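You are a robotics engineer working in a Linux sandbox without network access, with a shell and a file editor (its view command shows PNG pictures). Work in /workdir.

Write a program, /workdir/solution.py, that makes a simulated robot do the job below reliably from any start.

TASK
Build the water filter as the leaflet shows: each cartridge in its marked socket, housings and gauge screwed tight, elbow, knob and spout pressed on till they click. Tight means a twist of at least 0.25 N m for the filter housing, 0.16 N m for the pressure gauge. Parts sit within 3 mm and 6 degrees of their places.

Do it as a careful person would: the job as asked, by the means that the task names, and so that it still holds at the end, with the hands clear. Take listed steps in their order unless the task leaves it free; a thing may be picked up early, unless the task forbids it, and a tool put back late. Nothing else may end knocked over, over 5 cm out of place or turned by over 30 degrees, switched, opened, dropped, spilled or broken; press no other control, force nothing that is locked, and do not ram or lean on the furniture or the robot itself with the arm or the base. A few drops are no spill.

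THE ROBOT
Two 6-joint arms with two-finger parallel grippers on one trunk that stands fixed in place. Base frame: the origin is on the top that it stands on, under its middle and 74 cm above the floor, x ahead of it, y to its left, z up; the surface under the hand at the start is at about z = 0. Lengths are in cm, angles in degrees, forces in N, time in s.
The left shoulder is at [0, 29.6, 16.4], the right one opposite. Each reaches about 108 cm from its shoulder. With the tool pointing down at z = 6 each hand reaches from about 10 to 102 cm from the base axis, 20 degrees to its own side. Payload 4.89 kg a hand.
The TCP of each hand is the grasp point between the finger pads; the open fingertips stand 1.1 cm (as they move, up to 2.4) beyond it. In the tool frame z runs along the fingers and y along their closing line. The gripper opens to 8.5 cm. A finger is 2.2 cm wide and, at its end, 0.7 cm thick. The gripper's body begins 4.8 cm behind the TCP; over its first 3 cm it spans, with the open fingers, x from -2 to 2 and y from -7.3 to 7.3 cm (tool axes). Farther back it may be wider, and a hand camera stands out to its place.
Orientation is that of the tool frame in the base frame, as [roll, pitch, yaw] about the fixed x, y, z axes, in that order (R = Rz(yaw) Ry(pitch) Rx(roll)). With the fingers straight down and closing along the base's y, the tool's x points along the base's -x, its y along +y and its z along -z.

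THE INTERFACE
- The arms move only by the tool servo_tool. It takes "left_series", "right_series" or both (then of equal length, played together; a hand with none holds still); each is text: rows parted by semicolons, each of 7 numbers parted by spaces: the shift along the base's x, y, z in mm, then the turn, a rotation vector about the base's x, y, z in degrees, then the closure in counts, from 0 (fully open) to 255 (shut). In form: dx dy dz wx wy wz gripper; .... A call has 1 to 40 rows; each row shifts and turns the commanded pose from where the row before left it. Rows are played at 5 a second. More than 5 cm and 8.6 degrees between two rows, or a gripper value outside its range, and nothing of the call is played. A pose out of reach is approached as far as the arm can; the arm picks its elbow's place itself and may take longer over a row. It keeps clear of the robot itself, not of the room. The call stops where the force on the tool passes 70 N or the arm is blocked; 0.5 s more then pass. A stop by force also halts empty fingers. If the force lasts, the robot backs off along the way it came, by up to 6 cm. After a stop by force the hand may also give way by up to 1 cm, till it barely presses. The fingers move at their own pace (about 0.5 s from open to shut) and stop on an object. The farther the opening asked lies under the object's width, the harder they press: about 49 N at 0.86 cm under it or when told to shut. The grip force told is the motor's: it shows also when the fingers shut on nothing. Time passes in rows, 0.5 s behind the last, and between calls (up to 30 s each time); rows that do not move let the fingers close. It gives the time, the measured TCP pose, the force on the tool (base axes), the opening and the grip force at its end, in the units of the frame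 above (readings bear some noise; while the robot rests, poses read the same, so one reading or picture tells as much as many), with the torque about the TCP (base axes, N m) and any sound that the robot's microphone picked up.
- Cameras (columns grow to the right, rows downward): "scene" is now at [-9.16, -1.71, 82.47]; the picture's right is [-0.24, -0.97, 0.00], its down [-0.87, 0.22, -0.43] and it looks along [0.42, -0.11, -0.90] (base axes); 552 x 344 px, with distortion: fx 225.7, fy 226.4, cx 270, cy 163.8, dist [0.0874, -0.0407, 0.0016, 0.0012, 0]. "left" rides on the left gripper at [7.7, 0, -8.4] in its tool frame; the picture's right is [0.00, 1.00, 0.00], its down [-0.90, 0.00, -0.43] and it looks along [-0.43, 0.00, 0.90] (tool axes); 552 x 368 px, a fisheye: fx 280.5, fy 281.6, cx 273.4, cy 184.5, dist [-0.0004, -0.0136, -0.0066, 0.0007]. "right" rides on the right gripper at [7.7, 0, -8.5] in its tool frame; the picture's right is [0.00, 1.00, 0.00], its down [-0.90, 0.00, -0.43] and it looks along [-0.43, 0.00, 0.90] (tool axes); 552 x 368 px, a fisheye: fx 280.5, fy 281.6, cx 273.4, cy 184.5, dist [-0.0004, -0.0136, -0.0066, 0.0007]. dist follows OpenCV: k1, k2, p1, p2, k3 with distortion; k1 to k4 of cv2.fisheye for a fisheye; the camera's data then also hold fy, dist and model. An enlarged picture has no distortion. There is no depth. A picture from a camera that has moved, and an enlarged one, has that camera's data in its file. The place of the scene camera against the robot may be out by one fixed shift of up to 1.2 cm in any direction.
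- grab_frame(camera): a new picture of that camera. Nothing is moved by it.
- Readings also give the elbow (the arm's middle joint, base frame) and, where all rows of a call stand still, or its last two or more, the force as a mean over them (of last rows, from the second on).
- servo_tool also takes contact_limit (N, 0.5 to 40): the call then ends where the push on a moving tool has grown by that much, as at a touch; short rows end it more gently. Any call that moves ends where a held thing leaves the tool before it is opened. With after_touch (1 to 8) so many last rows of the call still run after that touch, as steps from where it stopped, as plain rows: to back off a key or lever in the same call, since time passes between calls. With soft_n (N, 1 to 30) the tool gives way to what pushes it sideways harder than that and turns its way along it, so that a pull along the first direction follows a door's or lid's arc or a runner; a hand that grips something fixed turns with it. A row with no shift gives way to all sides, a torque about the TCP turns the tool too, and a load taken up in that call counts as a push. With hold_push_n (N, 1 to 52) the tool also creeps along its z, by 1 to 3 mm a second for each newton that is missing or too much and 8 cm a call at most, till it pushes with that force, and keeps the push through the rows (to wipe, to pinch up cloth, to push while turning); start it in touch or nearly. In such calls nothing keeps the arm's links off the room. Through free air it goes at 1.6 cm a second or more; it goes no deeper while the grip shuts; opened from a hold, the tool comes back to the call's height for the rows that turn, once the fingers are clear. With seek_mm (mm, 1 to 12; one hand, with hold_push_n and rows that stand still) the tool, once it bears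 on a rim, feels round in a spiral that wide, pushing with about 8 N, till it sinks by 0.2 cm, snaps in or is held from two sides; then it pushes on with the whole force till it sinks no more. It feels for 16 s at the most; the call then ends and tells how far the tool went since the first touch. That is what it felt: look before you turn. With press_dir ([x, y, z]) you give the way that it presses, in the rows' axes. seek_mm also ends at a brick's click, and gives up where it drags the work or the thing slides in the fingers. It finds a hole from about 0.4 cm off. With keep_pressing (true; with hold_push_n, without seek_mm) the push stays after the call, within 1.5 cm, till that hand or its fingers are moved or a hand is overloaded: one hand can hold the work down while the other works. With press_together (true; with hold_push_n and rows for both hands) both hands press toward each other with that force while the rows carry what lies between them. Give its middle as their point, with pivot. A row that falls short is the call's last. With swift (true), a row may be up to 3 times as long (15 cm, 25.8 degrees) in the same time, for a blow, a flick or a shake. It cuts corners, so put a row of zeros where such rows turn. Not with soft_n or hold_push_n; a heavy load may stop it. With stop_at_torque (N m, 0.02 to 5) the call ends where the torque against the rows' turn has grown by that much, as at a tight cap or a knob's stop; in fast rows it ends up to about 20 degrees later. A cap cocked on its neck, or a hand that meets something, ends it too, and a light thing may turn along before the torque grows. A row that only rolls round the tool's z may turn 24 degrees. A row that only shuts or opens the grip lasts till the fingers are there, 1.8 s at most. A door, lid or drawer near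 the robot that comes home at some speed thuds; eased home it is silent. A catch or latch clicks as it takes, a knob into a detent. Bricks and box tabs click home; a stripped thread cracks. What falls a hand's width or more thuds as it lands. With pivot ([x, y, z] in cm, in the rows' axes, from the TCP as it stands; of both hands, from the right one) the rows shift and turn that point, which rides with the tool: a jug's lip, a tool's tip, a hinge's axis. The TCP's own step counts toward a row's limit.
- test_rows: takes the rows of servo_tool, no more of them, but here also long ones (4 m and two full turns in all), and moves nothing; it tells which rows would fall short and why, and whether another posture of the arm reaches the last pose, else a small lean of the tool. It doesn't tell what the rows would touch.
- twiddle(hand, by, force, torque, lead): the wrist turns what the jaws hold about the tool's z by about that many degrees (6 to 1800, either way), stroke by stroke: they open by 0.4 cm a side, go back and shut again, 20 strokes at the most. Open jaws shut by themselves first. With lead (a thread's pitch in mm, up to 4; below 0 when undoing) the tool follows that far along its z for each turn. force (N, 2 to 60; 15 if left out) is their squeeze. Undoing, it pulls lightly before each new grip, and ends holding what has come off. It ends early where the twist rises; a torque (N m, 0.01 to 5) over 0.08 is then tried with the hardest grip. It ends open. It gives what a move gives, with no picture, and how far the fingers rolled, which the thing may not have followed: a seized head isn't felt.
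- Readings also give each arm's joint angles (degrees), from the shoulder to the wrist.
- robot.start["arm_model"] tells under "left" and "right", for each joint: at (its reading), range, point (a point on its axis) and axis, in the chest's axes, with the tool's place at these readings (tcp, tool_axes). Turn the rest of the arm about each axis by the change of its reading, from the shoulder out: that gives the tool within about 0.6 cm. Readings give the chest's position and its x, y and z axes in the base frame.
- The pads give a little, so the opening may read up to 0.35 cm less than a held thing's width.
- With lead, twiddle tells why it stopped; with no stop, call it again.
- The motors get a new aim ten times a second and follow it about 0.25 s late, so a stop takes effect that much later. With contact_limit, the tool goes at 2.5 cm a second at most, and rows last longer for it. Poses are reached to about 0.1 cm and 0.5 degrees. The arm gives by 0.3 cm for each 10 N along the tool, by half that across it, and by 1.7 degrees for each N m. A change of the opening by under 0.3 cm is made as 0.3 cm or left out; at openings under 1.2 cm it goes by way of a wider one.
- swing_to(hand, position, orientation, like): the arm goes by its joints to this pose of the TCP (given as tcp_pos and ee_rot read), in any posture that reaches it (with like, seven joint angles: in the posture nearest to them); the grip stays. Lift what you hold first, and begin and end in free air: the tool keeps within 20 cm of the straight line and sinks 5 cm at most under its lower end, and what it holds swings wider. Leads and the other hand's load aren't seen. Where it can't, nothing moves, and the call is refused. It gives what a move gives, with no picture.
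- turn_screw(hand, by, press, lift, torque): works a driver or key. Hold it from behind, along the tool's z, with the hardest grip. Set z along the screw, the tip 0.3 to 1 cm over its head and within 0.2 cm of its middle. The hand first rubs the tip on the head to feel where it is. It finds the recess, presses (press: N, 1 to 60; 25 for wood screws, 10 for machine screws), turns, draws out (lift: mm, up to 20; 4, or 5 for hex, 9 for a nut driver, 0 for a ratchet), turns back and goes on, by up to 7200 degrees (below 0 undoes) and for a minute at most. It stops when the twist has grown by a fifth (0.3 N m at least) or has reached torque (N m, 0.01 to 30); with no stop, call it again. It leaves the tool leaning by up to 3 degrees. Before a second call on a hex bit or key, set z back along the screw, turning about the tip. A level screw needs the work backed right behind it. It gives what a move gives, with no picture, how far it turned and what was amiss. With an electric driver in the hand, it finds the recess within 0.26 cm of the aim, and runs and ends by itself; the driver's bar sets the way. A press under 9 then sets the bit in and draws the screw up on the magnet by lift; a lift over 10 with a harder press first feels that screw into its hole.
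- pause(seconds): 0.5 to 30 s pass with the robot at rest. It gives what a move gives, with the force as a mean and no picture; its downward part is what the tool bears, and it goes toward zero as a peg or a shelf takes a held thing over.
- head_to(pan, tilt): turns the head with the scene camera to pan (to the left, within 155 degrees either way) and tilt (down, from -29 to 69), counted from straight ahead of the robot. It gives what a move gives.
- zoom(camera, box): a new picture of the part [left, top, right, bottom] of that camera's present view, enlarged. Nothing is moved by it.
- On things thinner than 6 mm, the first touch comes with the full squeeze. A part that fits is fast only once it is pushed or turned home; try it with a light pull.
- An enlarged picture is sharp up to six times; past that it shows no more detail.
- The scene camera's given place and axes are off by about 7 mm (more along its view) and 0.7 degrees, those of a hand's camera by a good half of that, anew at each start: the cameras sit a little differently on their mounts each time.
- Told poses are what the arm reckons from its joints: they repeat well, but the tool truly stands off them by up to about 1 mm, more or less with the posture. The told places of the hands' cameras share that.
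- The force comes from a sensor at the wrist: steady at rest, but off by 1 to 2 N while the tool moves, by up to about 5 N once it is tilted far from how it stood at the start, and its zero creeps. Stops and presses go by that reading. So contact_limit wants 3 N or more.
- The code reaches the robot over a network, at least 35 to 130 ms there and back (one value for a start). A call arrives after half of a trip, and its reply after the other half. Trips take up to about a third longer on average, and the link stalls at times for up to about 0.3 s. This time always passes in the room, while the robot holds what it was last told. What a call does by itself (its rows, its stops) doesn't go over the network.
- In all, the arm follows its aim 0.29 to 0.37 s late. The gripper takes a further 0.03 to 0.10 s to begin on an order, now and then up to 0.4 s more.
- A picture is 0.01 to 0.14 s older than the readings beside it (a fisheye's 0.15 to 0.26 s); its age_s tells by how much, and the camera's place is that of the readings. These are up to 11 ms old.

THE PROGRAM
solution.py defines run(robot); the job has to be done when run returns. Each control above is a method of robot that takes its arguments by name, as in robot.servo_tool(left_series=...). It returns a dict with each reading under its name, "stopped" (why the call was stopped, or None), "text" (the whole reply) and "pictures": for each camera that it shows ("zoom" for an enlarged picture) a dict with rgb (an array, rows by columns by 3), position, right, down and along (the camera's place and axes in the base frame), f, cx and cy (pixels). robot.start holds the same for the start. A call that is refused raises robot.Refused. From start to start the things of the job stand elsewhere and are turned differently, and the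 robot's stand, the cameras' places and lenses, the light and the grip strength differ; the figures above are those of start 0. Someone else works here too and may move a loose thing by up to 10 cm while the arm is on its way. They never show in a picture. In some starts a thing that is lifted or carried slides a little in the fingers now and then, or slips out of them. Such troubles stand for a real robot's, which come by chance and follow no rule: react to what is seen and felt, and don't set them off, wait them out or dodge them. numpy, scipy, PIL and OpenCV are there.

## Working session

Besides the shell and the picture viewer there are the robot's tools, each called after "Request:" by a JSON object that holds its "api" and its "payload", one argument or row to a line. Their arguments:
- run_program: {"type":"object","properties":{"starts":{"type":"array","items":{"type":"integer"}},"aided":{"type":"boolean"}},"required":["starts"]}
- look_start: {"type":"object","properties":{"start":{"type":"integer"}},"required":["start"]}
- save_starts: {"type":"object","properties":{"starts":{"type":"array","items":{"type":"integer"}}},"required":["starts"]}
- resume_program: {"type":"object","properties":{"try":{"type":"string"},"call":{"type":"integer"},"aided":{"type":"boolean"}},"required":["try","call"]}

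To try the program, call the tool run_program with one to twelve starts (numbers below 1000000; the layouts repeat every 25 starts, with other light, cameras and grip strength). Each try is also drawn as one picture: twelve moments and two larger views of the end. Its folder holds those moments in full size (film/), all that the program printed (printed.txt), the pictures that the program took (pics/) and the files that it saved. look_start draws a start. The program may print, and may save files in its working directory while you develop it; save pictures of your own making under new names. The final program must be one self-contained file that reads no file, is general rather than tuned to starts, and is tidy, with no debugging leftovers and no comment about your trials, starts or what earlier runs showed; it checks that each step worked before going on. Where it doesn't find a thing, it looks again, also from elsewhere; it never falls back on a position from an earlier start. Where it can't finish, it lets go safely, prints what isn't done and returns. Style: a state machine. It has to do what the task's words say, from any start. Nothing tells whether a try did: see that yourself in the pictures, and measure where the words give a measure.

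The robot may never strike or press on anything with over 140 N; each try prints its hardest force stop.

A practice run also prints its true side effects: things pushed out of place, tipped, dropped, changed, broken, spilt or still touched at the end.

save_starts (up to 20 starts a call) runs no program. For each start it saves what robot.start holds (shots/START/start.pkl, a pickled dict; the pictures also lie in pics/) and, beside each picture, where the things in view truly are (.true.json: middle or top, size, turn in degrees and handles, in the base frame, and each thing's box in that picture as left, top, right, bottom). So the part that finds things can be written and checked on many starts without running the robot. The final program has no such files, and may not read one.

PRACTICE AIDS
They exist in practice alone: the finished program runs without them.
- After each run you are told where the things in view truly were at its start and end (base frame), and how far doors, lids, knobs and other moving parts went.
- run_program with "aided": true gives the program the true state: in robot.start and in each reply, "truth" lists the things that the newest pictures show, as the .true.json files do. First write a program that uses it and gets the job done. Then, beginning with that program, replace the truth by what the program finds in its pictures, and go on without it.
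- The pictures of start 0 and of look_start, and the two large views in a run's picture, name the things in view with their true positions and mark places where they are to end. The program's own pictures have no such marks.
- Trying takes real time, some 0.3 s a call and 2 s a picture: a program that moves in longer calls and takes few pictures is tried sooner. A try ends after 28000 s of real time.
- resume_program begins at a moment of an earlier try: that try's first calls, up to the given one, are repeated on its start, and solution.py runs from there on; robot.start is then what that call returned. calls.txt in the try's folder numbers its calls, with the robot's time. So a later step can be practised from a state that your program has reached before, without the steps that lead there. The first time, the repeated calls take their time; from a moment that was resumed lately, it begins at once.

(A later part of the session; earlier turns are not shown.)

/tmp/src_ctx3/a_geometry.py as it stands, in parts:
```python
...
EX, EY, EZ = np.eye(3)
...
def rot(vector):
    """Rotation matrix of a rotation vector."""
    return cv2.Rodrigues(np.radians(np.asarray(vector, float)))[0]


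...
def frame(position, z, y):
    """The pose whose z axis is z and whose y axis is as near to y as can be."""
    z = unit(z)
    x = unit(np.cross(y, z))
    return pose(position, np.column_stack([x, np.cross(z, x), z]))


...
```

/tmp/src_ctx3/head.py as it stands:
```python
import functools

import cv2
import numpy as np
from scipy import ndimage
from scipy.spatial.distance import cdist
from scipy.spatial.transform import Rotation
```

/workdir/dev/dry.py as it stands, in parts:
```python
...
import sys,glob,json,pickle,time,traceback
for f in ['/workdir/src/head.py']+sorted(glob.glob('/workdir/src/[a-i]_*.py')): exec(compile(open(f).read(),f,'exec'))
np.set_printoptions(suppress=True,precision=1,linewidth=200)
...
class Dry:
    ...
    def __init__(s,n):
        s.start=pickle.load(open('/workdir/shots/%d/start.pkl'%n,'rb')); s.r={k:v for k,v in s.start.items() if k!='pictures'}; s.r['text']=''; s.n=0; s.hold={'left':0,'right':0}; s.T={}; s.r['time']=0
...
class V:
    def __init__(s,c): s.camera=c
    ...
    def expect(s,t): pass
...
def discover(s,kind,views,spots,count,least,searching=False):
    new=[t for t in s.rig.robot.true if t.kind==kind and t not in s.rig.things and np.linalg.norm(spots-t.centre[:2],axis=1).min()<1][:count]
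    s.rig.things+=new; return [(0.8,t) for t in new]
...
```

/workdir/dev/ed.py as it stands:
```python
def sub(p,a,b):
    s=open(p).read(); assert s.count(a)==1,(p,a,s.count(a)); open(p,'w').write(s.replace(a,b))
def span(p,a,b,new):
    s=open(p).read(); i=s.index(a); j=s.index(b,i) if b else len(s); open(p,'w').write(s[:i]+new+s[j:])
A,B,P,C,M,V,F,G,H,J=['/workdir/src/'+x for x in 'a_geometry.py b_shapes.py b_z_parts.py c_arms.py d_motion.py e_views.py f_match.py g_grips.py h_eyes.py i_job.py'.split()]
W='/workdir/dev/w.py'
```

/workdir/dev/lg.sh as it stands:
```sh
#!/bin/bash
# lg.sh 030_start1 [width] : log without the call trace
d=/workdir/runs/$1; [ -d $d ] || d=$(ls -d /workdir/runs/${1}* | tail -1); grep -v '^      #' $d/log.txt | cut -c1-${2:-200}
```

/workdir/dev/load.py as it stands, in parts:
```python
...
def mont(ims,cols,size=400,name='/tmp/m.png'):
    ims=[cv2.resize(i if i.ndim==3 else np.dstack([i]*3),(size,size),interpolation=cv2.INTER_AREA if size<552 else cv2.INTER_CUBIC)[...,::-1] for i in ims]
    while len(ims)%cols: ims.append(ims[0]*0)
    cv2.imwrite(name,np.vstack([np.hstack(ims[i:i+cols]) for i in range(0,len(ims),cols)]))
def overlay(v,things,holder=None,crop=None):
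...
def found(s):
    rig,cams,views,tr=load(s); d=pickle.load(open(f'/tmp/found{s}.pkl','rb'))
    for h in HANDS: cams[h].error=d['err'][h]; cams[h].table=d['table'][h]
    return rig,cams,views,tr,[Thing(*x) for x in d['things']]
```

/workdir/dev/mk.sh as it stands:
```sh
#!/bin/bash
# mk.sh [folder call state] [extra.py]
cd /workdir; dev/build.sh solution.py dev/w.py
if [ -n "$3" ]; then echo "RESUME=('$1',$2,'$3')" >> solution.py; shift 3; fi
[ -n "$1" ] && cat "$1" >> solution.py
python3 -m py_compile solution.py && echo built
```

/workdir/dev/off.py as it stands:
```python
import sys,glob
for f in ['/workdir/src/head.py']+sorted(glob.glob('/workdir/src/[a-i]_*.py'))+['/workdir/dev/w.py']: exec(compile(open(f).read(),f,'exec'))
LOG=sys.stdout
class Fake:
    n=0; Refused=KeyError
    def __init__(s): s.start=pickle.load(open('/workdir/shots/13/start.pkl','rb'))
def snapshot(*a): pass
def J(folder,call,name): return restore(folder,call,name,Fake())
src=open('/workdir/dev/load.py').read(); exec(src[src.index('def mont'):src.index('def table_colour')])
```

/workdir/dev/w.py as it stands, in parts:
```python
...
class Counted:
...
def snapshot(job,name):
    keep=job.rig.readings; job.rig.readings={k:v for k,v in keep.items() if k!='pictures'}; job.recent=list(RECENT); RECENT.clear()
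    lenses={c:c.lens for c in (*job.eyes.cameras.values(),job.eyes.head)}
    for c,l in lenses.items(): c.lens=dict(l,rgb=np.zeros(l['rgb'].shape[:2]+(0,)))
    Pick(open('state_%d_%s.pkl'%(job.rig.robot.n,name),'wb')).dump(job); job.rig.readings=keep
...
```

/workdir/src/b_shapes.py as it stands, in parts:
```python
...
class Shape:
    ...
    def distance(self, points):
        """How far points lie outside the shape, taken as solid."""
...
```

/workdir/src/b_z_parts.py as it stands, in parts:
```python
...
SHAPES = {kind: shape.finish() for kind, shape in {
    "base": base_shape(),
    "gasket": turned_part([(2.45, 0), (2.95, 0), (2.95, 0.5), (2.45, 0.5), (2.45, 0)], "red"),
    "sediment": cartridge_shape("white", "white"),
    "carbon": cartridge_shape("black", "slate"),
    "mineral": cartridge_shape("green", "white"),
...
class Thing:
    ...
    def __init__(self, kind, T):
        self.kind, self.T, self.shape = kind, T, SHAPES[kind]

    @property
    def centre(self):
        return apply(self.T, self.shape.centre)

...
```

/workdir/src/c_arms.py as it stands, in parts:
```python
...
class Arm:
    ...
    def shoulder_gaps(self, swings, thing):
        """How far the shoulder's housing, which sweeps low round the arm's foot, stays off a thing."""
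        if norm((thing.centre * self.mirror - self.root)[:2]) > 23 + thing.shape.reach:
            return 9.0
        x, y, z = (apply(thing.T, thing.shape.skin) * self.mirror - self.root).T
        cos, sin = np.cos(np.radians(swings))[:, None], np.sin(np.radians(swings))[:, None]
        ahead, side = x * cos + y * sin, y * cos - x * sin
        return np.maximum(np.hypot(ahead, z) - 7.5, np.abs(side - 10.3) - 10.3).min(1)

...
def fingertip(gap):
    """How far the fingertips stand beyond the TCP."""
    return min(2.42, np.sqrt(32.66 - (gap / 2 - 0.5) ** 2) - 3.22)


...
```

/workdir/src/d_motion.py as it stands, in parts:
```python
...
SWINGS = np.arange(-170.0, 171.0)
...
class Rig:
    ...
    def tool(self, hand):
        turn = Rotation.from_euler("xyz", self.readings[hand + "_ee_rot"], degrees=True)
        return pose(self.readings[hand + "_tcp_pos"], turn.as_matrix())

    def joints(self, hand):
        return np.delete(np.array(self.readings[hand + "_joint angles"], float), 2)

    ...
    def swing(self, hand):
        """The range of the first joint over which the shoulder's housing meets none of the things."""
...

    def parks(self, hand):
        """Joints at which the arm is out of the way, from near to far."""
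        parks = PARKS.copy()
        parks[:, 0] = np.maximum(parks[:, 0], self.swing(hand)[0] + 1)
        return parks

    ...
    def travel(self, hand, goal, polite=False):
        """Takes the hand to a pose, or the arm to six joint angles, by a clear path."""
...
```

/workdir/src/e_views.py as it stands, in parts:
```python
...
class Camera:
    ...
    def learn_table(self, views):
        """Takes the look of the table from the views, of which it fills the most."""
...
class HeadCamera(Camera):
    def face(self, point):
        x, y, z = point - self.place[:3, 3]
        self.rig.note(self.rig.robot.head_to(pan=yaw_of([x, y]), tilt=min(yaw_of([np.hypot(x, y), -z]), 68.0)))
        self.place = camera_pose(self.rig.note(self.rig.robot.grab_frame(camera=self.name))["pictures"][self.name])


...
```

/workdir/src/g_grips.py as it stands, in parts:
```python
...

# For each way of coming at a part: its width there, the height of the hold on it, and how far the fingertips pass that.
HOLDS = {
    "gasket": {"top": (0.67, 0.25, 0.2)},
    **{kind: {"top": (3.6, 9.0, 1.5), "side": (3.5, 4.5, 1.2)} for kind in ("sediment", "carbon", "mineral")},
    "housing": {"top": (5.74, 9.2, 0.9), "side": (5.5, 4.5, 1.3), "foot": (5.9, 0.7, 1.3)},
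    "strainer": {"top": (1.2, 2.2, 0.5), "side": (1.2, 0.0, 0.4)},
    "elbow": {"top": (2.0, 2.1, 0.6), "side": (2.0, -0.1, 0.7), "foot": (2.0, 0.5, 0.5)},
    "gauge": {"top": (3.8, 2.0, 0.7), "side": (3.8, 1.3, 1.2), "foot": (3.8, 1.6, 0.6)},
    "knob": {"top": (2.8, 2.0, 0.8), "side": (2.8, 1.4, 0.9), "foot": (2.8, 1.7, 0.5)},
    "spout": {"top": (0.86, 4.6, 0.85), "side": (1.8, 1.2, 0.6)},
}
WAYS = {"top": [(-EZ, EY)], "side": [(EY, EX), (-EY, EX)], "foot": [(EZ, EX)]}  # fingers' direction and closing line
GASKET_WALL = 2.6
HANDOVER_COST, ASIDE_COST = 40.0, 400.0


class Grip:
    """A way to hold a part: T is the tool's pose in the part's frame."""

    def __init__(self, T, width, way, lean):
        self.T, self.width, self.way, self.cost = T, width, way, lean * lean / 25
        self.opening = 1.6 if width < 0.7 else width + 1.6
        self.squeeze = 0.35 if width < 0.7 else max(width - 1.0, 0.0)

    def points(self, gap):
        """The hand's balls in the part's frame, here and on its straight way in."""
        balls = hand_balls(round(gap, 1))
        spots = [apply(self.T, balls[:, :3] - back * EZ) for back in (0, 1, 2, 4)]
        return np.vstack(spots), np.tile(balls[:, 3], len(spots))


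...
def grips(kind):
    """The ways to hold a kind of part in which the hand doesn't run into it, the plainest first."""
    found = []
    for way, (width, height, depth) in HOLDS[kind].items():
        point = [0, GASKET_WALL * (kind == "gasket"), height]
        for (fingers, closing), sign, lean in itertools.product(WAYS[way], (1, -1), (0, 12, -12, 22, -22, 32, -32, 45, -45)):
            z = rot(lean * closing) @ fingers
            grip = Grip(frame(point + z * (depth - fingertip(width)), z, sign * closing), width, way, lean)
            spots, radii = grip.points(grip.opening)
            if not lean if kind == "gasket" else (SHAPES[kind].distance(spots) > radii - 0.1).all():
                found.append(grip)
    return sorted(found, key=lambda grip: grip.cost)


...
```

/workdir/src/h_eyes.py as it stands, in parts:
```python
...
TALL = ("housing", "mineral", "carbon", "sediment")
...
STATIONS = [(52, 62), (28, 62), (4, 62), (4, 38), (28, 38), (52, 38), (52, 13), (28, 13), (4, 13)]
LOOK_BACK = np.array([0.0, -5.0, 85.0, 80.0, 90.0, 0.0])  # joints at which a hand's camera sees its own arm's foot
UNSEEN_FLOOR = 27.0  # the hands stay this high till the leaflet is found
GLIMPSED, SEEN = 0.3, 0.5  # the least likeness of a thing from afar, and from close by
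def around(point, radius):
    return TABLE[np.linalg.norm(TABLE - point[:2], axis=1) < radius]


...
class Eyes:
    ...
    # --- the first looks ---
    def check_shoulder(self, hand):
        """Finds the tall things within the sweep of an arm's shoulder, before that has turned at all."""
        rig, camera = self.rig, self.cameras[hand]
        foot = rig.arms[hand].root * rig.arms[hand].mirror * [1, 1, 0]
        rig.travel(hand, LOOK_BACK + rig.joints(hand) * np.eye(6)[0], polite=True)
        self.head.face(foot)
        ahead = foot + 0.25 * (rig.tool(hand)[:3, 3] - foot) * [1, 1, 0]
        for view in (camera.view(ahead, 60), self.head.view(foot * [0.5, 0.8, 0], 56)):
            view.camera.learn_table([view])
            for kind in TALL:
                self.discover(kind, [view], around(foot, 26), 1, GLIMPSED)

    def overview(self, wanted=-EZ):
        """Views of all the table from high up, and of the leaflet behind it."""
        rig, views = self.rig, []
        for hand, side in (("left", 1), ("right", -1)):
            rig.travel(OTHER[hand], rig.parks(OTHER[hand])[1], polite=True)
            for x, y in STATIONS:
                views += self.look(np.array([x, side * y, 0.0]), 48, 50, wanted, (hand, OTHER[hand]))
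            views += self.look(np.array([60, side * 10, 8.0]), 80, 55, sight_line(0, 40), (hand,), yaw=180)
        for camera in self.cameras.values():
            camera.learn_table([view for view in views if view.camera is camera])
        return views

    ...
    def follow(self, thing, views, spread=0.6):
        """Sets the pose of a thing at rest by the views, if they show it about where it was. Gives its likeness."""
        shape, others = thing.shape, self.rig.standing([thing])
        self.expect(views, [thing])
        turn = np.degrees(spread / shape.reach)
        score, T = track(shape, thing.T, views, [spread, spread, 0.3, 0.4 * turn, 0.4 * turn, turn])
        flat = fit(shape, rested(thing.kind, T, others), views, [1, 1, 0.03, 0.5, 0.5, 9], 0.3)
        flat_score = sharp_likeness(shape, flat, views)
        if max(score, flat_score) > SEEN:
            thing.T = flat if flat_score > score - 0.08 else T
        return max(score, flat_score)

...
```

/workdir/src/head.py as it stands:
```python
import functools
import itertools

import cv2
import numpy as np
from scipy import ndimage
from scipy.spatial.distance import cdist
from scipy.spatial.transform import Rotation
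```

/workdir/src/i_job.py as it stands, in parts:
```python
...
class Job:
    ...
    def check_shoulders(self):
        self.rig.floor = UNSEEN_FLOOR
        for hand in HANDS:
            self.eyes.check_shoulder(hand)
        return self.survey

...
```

View /tmp/m.png

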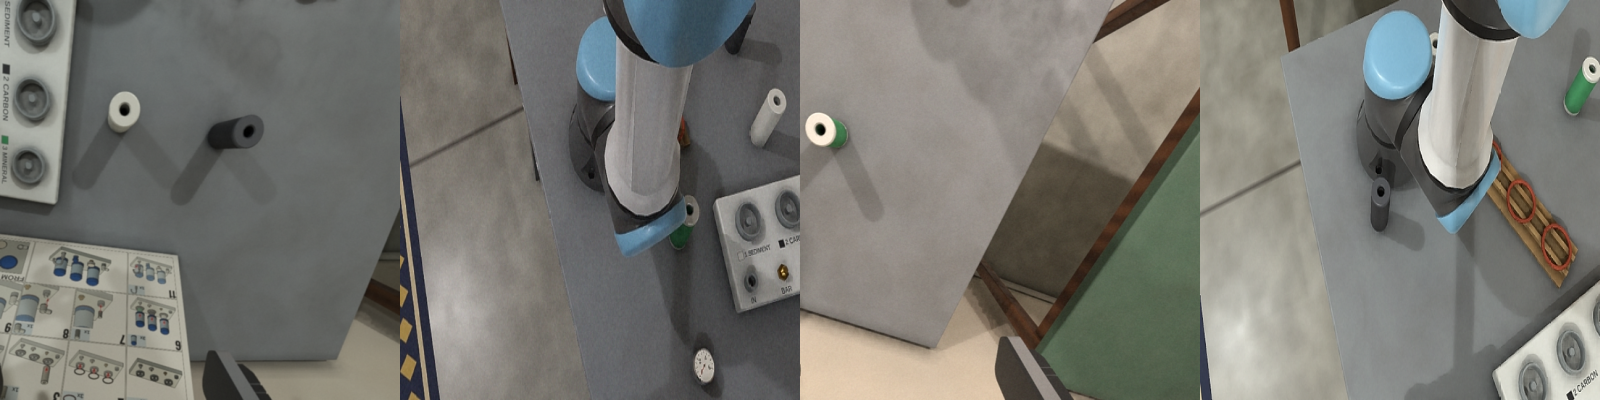

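```bash
cd /workdir && export OMP_NUM_THREADS=1 OPENBLAS_NUM_THREADS=1 && cp -r src /tmp/src_030 && cat > /tmp/e.py <<'E'
exec(open('/workdir/dev/ed.py').read())
# ---- grips
span(G,"# For each way of coming at a part","HANDOVER_COST, ASIDE",'''# For each way of coming at a part: its width there, the height of the hold on it, and how far the fingertips pass that.
HOLDS = {
    "gasket": {"top": (0.67, 0.25, 0.2)},
    **{kind: {"top": (3.6, 9.0, 1.5), "side": (3.5, 4.5, 1.2)} for kind in ("sediment", "carbon", "mineral")},
    "housing": {"top": (5.74, 9.2, 0.9), "side": (5.5, 4.5, 1.3), "foot": (5.9, 0.7, 1.3)},
    "strainer": {"top": (1.2, 2.2, 0.5), "side": (1.2, 0.0, 0.3)},
    "elbow": {"top": (2.0, 2.1, 0.6), "side": (2.0, -0.1, 0.45), "foot": (2.0, 0.5, 0.5)},
    "gauge": {"top": (3.8, 2.0, 0.7), "side": (3.8, 1.3, 1.2), "foot": (3.8, 1.6, 0.6)},
    "knob": {"top": (2.8, 2.0, 0.8), "side": (2.8, 1.4, 0.8), "foot": (2.8, 1.7, 0.5)},
    "spout": {"top": (0.86, 4.6, 0.85), "side": (1.8, 1.2, 0.5)},
}
OFF_AXIS = {("gasket", "top"): (0, 2.6), ("elbow", "top"): (0.4, 0)}  # the limp gasket is pinched by its wall
WAYS = {"top": [(-EZ, EY)], "side": [(EY, EX), (-EY, EX)], "foot": [(EZ, EX)]}  # fingers' direction and closing line
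LEANS = (0, 12, -12, 22, -22, 32, -32, 45, -45)  # about the closing line
''')
span(G,"    def __init__(self, T, width, way, lean):","    def points(",'''    def __init__(self, T, width, way, lean):
        pinch = width < 0.7
        self.T, self.width, self.way = T, width, way
        self.cost = lean * lean / 25 + 100 * (pinch and lean != 0)
        self.opening = 1.6 if pinch else width + 1.6
        self.squeeze = 0.35 if pinch else max(width - 1.0, 0.0)

''')
span(G,"        point = [0, GASKET_WALL","    return sorted(found",'''        point = np.array([*OFF_AXIS.get((kind, way), (0, 0)), height])
        for (fingers, closing), sign, lean in itertools.product(WAYS[way], (1, -1), LEANS):
            R = rot(lean * closing)
            z, tip = R @ fingers, point + depth * R @ fingers
            if kind == "gasket" and lean:  # only the pads' lower corners get down to it
                tip = point + depth * fingers + 0.22 / np.tan(np.radians(lean)) * EX - 1.1 * np.sign(lean) * R[:, 0]
            grip = Grip(frame(tip - fingertip(width) * z, z, sign * closing), width, way, lean)
            spots, radii = grip.points(grip.opening)
            if abs(lean) < 40 if kind == "gasket" else (SHAPES[kind].distance(spots) > radii - 0.1).all():
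                found.append(grip)
''')
# ---- things, shoulder
sub(P,"        self.kind, self.T, self.shape = kind, T, SHAPES[kind]\n","        self.kind, self.T, self.shape = kind, T, SHAPES[kind]\n        self.doubt = 0.0  # how far from there it may be\n")
sub(C,"> 23 + thing.shape.reach:","> 23 + thing.shape.reach + thing.doubt:")
sub(C,"np.abs(side - 10.3) - 10.3).min(1)","np.abs(side - 10.3) - 10.3).min(1) - thing.doubt")
sub(M,"    def parks(self, hand):",'''    def cramps(self, thing):
        """Whether a thing stands within the sweep of a shoulder."""
        return any(np.min(arm.shoulder_gaps(SWINGS, thing)) < 0.5 for arm in self.arms.values())

    def parks(self, hand):''')
sub(H,"LOOK_BACK = np.array([0.0, -5.0, 85.0, 80.0, 90.0, 0.0])","LOOK_BACK = np.array([0.0, 16.0, 76.0, 34.0, 90.0, 0.0])")
span(H,"    def check_shoulder(","    def overview(",'''    def check_shoulder(self, hand):
        """Finds the tall things within the sweep of an arm's shoulder, without turning that. Gives the hand's view."""
        rig, camera = self.rig, self.cameras[hand]
        foot = rig.arms[hand].root * rig.arms[hand].mirror * [1, 1, 0]
        with contextlib.suppress(NoWay):
            rig.travel(hand, LOOK_BACK + rig.joints(hand) * np.eye(6)[0], polite=True)
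        self.head.face(foot)
        views = camera.view(foot + 0.15 * (rig.tool(hand)[:3, 3] - foot), 90), self.head.view(foot * [0.5, 0.8, 0], 56)
        for view, doubt in zip(views, (1.0, 2.5)):
            view.camera.learn_table([view])
            for kind in TALL:
                for _, thing in self.discover(kind, [view], around(foot, 27), 1, GLIMPSED):
                    thing.doubt = doubt
        return views[0]

''')
sub(H,"flat if flat_score > score - 0.08 else T","flat if flat_score > 0.75 * score else T")
sub('/workdir/src/head.py',"import functools","import contextlib\nimport functools")
E
python3 /tmp/e.py && cat > /tmp/x.py <<'E'

def run(robot):
    global LOG
    LOG=open('log.txt','w'); job=Job(Counted(robot)); job.check_shoulders(); snapshot(job,'survey')
    for t in job.rig.things: print(t.kind,t.centre.round(1),t.doubt)
    print(job.rig.swing('left'),job.rig.swing('right'))
E
dev/mk.sh /tmp/x.py
```

```text
built
```

Request:
{"api": "run_program", "payload": {
  "starts": [1,2,16,11,20],
  "aided": true
}}

```text
start 1: the program ran to its end; ended at 15 s after 10 calls; force stops 0; side effects: none; picture: runs/031_start1/film.png
truly, at the start (base frame, cm): filter base middle [35.6, 16.1, 2.7], turned -10.0 degrees; rubber gasket middle [21.3, 55.4, 1.8], turned -93.0 degrees; sediment cartridge middle [38.2, 30.9, 5.0], turned 165.0 degrees; rubber gasket middle [20.8, 46.9, 1.8], turned -93.0 degrees; carbon cartridge middle [40.6, 46.0, 5.0], turned 14.0 degrees; rubber gasket middle [20.3, 38.5, 1.8], turned -93.0 degrees; mineral cartridge middle [15.1, 24.3, 5.0], turned 125.0 degrees; mesh strainer middle [36.5, -7.2, 1.3], turned 128.0 degrees; filter housing middle [52.5, -17.4, 2.9], turned 53.0 degrees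; filter housing middle [8.8, -16.2, 2.9], turned 84.0 degrees; filter housing middle [20.0, -29.5, 2.8], turned -98.0 degrees; inlet elbow middle [50.1, 0.4, 0.9], turned -151.0 degrees; pressure gauge middle [11.6, 8.4, 1.5], turned -2.0 degrees; tap knob middle [35.3, -18.1, 1.4], turned -128.0 degrees; swan-neck spout middle [40.6, -37.1, 0.7], turned 31.0 degrees; water filter leaflet middle [66.2, 19.3, 13.3], turned -98.0 degrees
truly, at the end (base frame, cm): filter base middle [35.6, 16.1, 2.7], turned -10.0 degrees; sediment cartridge middle [38.2, 30.9, 5.0], turned 165.0 degrees; carbon cartridge middle [40.6, 46.0, 5.0], turned 14.0 degrees; mineral cartridge middle [15.1, 24.3, 5.0], turned 125.0 degrees; mesh strainer middle [36.5, -7.2, 1.3], turned 128.0 degrees; filter housing middle [52.5, -17.4, 2.9], turned 53.0 degrees; filter housing middle [8.8, -16.2, 2.9], turned 84.0 degrees; filter housing middle [20.0, -29.5, 2.8], turned -98.0 degrees; inlet elbow middle [50.1, 0.4, 0.9], turned -151.0 degrees; tap knob middle [35.3, -18.1, 1.4], turned -128.0 degrees; swan-neck spout middle [40.6, -37.1, 0.7], turned 31.0 degrees; fittings board middle [26.7, -16.3, 1.2], turned -82.0 degrees; water filter leaflet middle [66.2, 19.3, 13.3], turned -98.0 degrees
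mineral [16.5 24.7  5.4] 1.0
housing [  8.5 -17.3   1.6] 1.0
(np.float64(-7.0), 180) (-180, 180)

start 2: the program ran to its end; ended at 15 s after 10 calls; force stops 0; side effects: none; picture: runs/031_start2/film.png
truly, at the start (base frame, cm): filter base middle [26.1, 1.3, 2.7], turned 5.0 degrees; rubber gasket middle [23.8, 31.3, 1.8], turned -65.0 degrees; sediment cartridge middle [17.6, 47.0, 5.0], turned 127.0 degrees; rubber gasket middle [27.4, 23.6, 1.8], turned -65.0 degrees; carbon cartridge middle [-0.5, 31.9, 5.0], turned -18.0 degrees; rubber gasket middle [31.0, 15.8, 1.8], turned -65.0 degrees; mineral cartridge middle [46.4, 32.6, 5.0], turned -152.0 degrees; mesh strainer middle [27.3, -44.0, 1.3], turned 137.0 degrees; filter housing middle [38.5, -49.8, 2.9], turned 8.0 degrees; filter housing middle [32.3, -23.1, 2.9], turned 164.0 degrees; filter housing middle [47.0, -31.0, 2.9], turned -88.0 degrees; inlet elbow middle [45.1, -1.8, 0.9], turned -140.0 degrees; pressure gauge middle [14.1, -27.7, 1.5], turned -118.0 degrees; tap knob middle [9.6, -11.7, 1.4], turned -63.0 degrees; swan-neck spout middle [2.1, -27.9, 0.7], turned 12.0 degrees
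truly, at the end (base frame, cm): filter base middle [26.1, 1.3, 2.7], turned 5.0 degrees; rubber gasket middle [23.8, 31.3, 1.8], turned -65.0 degrees; sediment cartridge middle [17.6, 47.0, 5.0], turned 127.0 degrees; rubber gasket middle [27.4, 23.6, 1.8], turned -65.0 degrees; carbon cartridge middle [-0.5, 31.9, 5.0], turned -18.0 degrees; rubber gasket middle [31.0, 15.8, 1.8], turned -65.0 degrees; mineral cartridge middle [46.4, 32.6, 5.0], turned -152.0 degrees; mesh strainer middle [27.3, -44.0, 1.3], turned 137.0 degrees; filter housing middle [38.5, -49.8, 2.9], turned 8.0 degrees; filter housing middle [32.3, -23.1, 2.9], turned 164.0 degrees; filter housing middle [47.0, -31.0, 2.9], turned -88.0 degrees; inlet elbow middle [45.1, -1.8, 0.9], turned -140.0 degrees; pressure gauge middle [14.1, -27.7, 1.5], turned -118.0 degrees; tap knob middle [9.6, -11.7, 1.4], turned -63.0 degrees; swan-neck spout middle [2.1, -27.9, 0.7], turned 12.0 degrees; gasket rest middle [27.4, 23.6, 0.8], turned -65.0 degrees
carbon [25.  43.7  4.2] 1.0
sediment [17.4 46.6  4.9] 1.0
carbon [-2.1 33.7  4.9] 2.5
(np.float64(-72.0), np.float64(-15.0)) (-180, 180)

start 16: the program ran to its end; ended at 16 s after 10 calls; force stops 0; side effects: none; picture: runs/031_start16/film.png
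truly, at the start (base frame, cm): filter base middle [34.8, 9.3, 2.7], turned -91.0 degrees; rubber gasket middle [22.1, 35.5, 1.8], turned -96.0 degrees; sediment cartridge middle [7.2, 14.9, 5.0], turned -21.0 degrees; rubber gasket middle [21.2, 27.1, 1.8], turned -96.0 degrees; carbon cartridge middle [24.9, 49.9, 5.0], turned -134.0 degrees; rubber gasket middle [20.4, 18.6, 1.8], turned -96.0 degrees; mineral cartridge middle [30.8, 28.1, 5.0], turned -141.0 degrees; mesh strainer middle [44.4, -23.2, 1.3], turned 174.0 degrees; filter housing middle [41.6, -13.8, 2.9], turned -108.0 degrees; filter housing middle [55.2, -31.1, 2.9], turned -12.0 degrees; filter housing middle [34.0, -37.7, 2.9], turned -11.0 degrees; inlet elbow middle [20.6, 4.7, 0.9], turned -144.0 degrees; pressure gauge middle [29.2, -12.3, 1.5], turned 40.0 degrees; tap knob middle [5.7, -19.3, 1.4], turned -172.0 degrees; swan-neck spout middle [20.2, -53.9, 0.7], turned -53.0 degrees; water filter leaflet middle [63.0, -0.7, 13.3], turned -101.0 degrees
truly, at the end (base frame, cm): filter base middle [34.8, 9.3, 2.7], turned -91.0 degrees; rubber gasket middle [22.1, 35.5, 1.8], turned -96.0 degrees; sediment cartridge middle [7.2, 14.9, 5.0], turned -21.0 degrees; rubber gasket middle [21.2, 27.1, 1.8], turned -96.0 degrees; carbon cartridge middle [24.9, 49.9, 5.0], turned -134.0 degrees; rubber gasket middle [20.4, 18.6, 1.8], turned -96.0 degrees; mineral cartridge middle [30.8, 28.1, 5.0], turned -141.0 degrees; mesh strainer middle [44.4, -23.2, 1.3], turned 174.0 degrees; filter housing middle [41.6, -13.8, 2.9], turned -108.0 degrees; filter housing middle [55.2, -31.1, 2.9], turned -12.0 degrees; filter housing middle [34.0, -37.7, 2.9], turned -11.0 degrees; inlet elbow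 middle [20.6, 4.7, 0.9], turned -144.0 degrees; pressure gauge middle [29.2, -12.3, 1.5], turned 40.0 degrees; tap knob middle [5.7, -19.3, 1.4], turned -172.0 degrees; swan-neck spout middle [20.2, -53.9, 0.7], turned -53.0 degrees; fittings board middle [20.0, -32.0, 1.2], turned -90.0 degrees
mineral [31.1 27.6  5.5] 1.0
carbon [25.4 49.5  5.1] 1.0
sediment [ 6.3 13.9  4.4] 1.0
sediment [ 22.3 -49.6   4. ] 1.0
(np.float64(-88.0), 180) (np.float64(-93.0), 180)

start 11: the program ran to its end; ended at 17 s after 10 calls; force stops 0; side effects: none; picture: runs/031_start11/film.png
truly, at the start (base frame, cm): filter base middle [30.7, -6.5, 2.7], turned -91.0 degrees; rubber gasket middle [19.8, 32.9, 1.8], turned -84.0 degrees; sediment cartridge middle [11.8, 20.6, 5.0], turned 85.0 degrees; rubber gasket middle [20.7, 24.5, 1.8], turned -84.0 degrees; carbon cartridge middle [33.0, 45.7, 5.0], turned 131.0 degrees; rubber gasket middle [21.6, 16.0, 1.8], turned -84.0 degrees; mineral cartridge middle [52.7, 28.8, 5.0], turned 99.0 degrees; mesh strainer middle [37.4, -24.3, 1.3], turned 84.0 degrees; filter housing middle [12.5, -4.3, 2.9], turned -131.0 degrees; filter housing middle [19.3, -60.3, 2.9], turned 109.0 degrees; filter housing middle [3.1, -26.1, 2.9], turned 82.0 degrees; inlet elbow middle [30.9, -34.3, 0.9], turned -41.0 degrees; pressure gauge middle [28.2, -28.6, 1.5], turned 28.0 degrees; tap knob middle [34.8, -55.2, 1.4], turned 90.0 degrees; swan-neck spout middle [41.0, -36.1, 0.7], turned 140.0 degrees; water filter leaflet middle [62.1, -13.5, 13.3], turned -84.0 degrees
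truly, at the end (base frame, cm): filter base middle [30.7, -6.5, 2.7], turned -91.0 degrees; rubber gasket middle [19.8, 32.9, 1.8], turned -84.0 degrees; sediment cartridge middle [11.8, 20.6, 5.0], turned 85.0 degrees; rubber gasket middle [20.7, 24.5, 1.8], turned -84.0 degrees; carbon cartridge middle [33.0, 45.7, 5.0], turned 131.0 degrees; rubber gasket middle [21.6, 16.0, 1.8], turned -84.0 degrees; mineral cartridge middle [52.7, 28.8, 5.0], turned 99.0 degrees; mesh strainer middle [37.4, -24.3, 1.3], turned 84.0 degrees; filter housing middle [12.5, -4.3, 2.9], turned -131.0 degrees; filter housing middle [19.3, -60.3, 2.9], turned 109.0 degrees; filter housing middle [3.1, -26.1, 2.9], turned 82.0 degrees; inlet elbow middle [30.9, -34.3, 0.9], turned -41.0 degrees; pressure gauge middle [28.2, -28.6, 1.5], turned 28.0 degrees; swan-neck spout middle [41.0, -36.1, 0.7], turned 140.0 degrees; water filter leaflet middle [62.1, -13.5, 13.3], turned -84.0 degrees; gasket rest middle [20.7, 24.5, 0.8], turned -84.0 degrees
carbon [33.6 45.9  5.2] 1.0
sediment [11.2 20.2  4.1] 1.0
housing [ 19.2 -61.8   2.8] 1.0
mineral [ 33.3 -33.8   4.5] 1.0
sediment [ 30.4 -27.8   4.4] 1.0
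(np.float64(4.0), 180) (-180, 180)

start 20: the program ran to its end; ended at 17 s after 10 calls; force stops 0; side effects: none; picture: runs/031_start20/film.png
truly, at the start (base frame, cm): filter base middle [29.5, -6.9, 2.7], turned 5.0 degrees; rubber gasket middle [25.5, 32.9, 1.8], turned -70.0 degrees; sediment cartridge middle [43.0, 8.0, 5.0], turned 179.0 degrees; rubber gasket middle [28.4, 24.9, 1.8], turned -70.0 degrees; carbon cartridge middle [39.8, 24.8, 5.0], turned -118.0 degrees; rubber gasket middle [31.4, 17.0, 1.8], turned -70.0 degrees; mineral cartridge middle [12.5, 21.3, 5.0], turned -159.0 degrees; mesh strainer middle [48.2, -4.6, 1.3], turned 106.0 degrees; filter housing middle [11.8, -27.2, 2.9], turned -77.0 degrees; filter housing middle [25.0, -61.3, 2.9], turned -80.0 degrees; filter housing middle [55.9, -41.0, 2.9], turned -147.0 degrees; inlet elbow middle [50.3, -16.2, 0.9], turned 173.0 degrees; pressure gauge middle [41.3, -26.3, 1.5], turned -41.0 degrees; tap knob middle [42.3, -51.6, 1.4], turned 76.0 degrees; swan-neck spout middle [33.8, -36.8, 0.7], turned 150.0 degrees; water filter leaflet middle [68.1, -3.3, 13.3], turned -81.0 degrees
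truly, at the end (base frame, cm): filter base middle [29.5, -6.9, 2.7], turned 5.0 degrees; rubber gasket middle [25.5, 32.9, 1.8], turned -70.0 degrees; sediment cartridge middle [43.0, 8.0, 5.0], turned 179.0 degrees; rubber gasket middle [28.4, 24.9, 1.8], turned -70.0 degrees; carbon cartridge middle [39.8, 24.8, 5.0], turned -118.0 degrees; rubber gasket middle [31.4, 17.0, 1.8], turned -70.0 degrees; mineral cartridge middle [12.5, 21.3, 5.0], turned -159.0 degrees; mesh strainer middle [48.2, -4.6, 1.3], turned 106.0 degrees; filter housing middle [11.8, -27.2, 2.9], turned -77.0 degrees; filter housing middle [25.0, -61.3, 2.9], turned -80.0 degrees; filter housing middle [55.9, -41.0, 2.9], turned -147.0 degrees; inlet elbow middle [50.3, -16.2, 0.9], turned 173.0 degrees; pressure gauge middle [41.3, -26.3, 1.5], turned -41.0 degrees; tap knob middle [42.3, -51.6, 1.4], turned 76.0 degrees; swan-neck spout middle [33.8, -36.8, 0.7], turned 150.0 degrees; gasket rest middle [28.4, 24.9, 0.8], turned -70.0 degrees
mineral [12.8 21.   5.5] 1.0
sediment [-9.6 43.6  5.2] 2.5
housing [ 11.5 -28.1   3.1] 1.0
(np.float64(4.0), np.float64(55.0)) (-180, 180)
```

```bash
cd /workdir && export OMP_NUM_THREADS=1 OPENBLAS_NUM_THREADS=1 && for s in 1 2 16 11 20; do dev/lg.sh 031_start$s 400 | grep find | awk '{split($3,a,"'"'"'"); if (a[2]>0.27) print NR,$2,$3,$4,$5,$6,$7}' | cut -c1-45 | tr '\n' ';'; echo; done; cat > /tmp/l.py <<'E'
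exec(open('/workdir/dev/off.py').read())
ims=[]
for s,k in ((1,0),(2,0),(16,2),(11,2),(20,1),(20,0)):
    job=J('031_start%d'%s,10,'survey'); v=job.recent[k]; v.expect([]); ims+=[overlay(v,job.rig.things)]
mont(ims,3,520)
E
python3 /tmp/l.py
```

```text
2 mineral ['0.48 [16.5 24.7 5.4]', '0.46;9 housing ['0.57 [ 8.5 -17.3 1.6]',;
3 carbon ['0.34 [25. 43.7 4.2]', '0.32;4 sediment ['0.53 [17.4 46.6 4.9]', '0.30;7 carbon ['0.64 [-2.1 33.7 4.9]', '0.60;
2 mineral ['0.55 [31.1 27.6 5.5]', '0.26;3 carbon ['0.33 [25.4 49.5 5.1]', '0.21;4 sediment ['0.42 [ 6.3 13.9 4.4]',;12 sediment ['0.35 [ 22.3 -49.6 4.;
3 carbon ['0.49 [33.6 45.9 5.2]', '0.19;4 sediment ['0.36 [11.2 20.2 4.1]', '0.33;9 housing ['0.54 [ 19.2 -61.8 2.8]',;10 mineral ['0.33 [ 33.3 -33.8 4.5]',;12 sediment ['0.34 [ 30.4 -27.8 4.4]',;16 sediment ['0.28 [-10.9 -62.9 3.9]', '0.28;
2 mineral ['0.54 [12.8 21. 5.5]', '0.52;8 sediment ['0.30 [-9.6 43.6 5.2]', '0.28;9 housing ['0.59 [ 11.5 -28.1 3.1]',;
```

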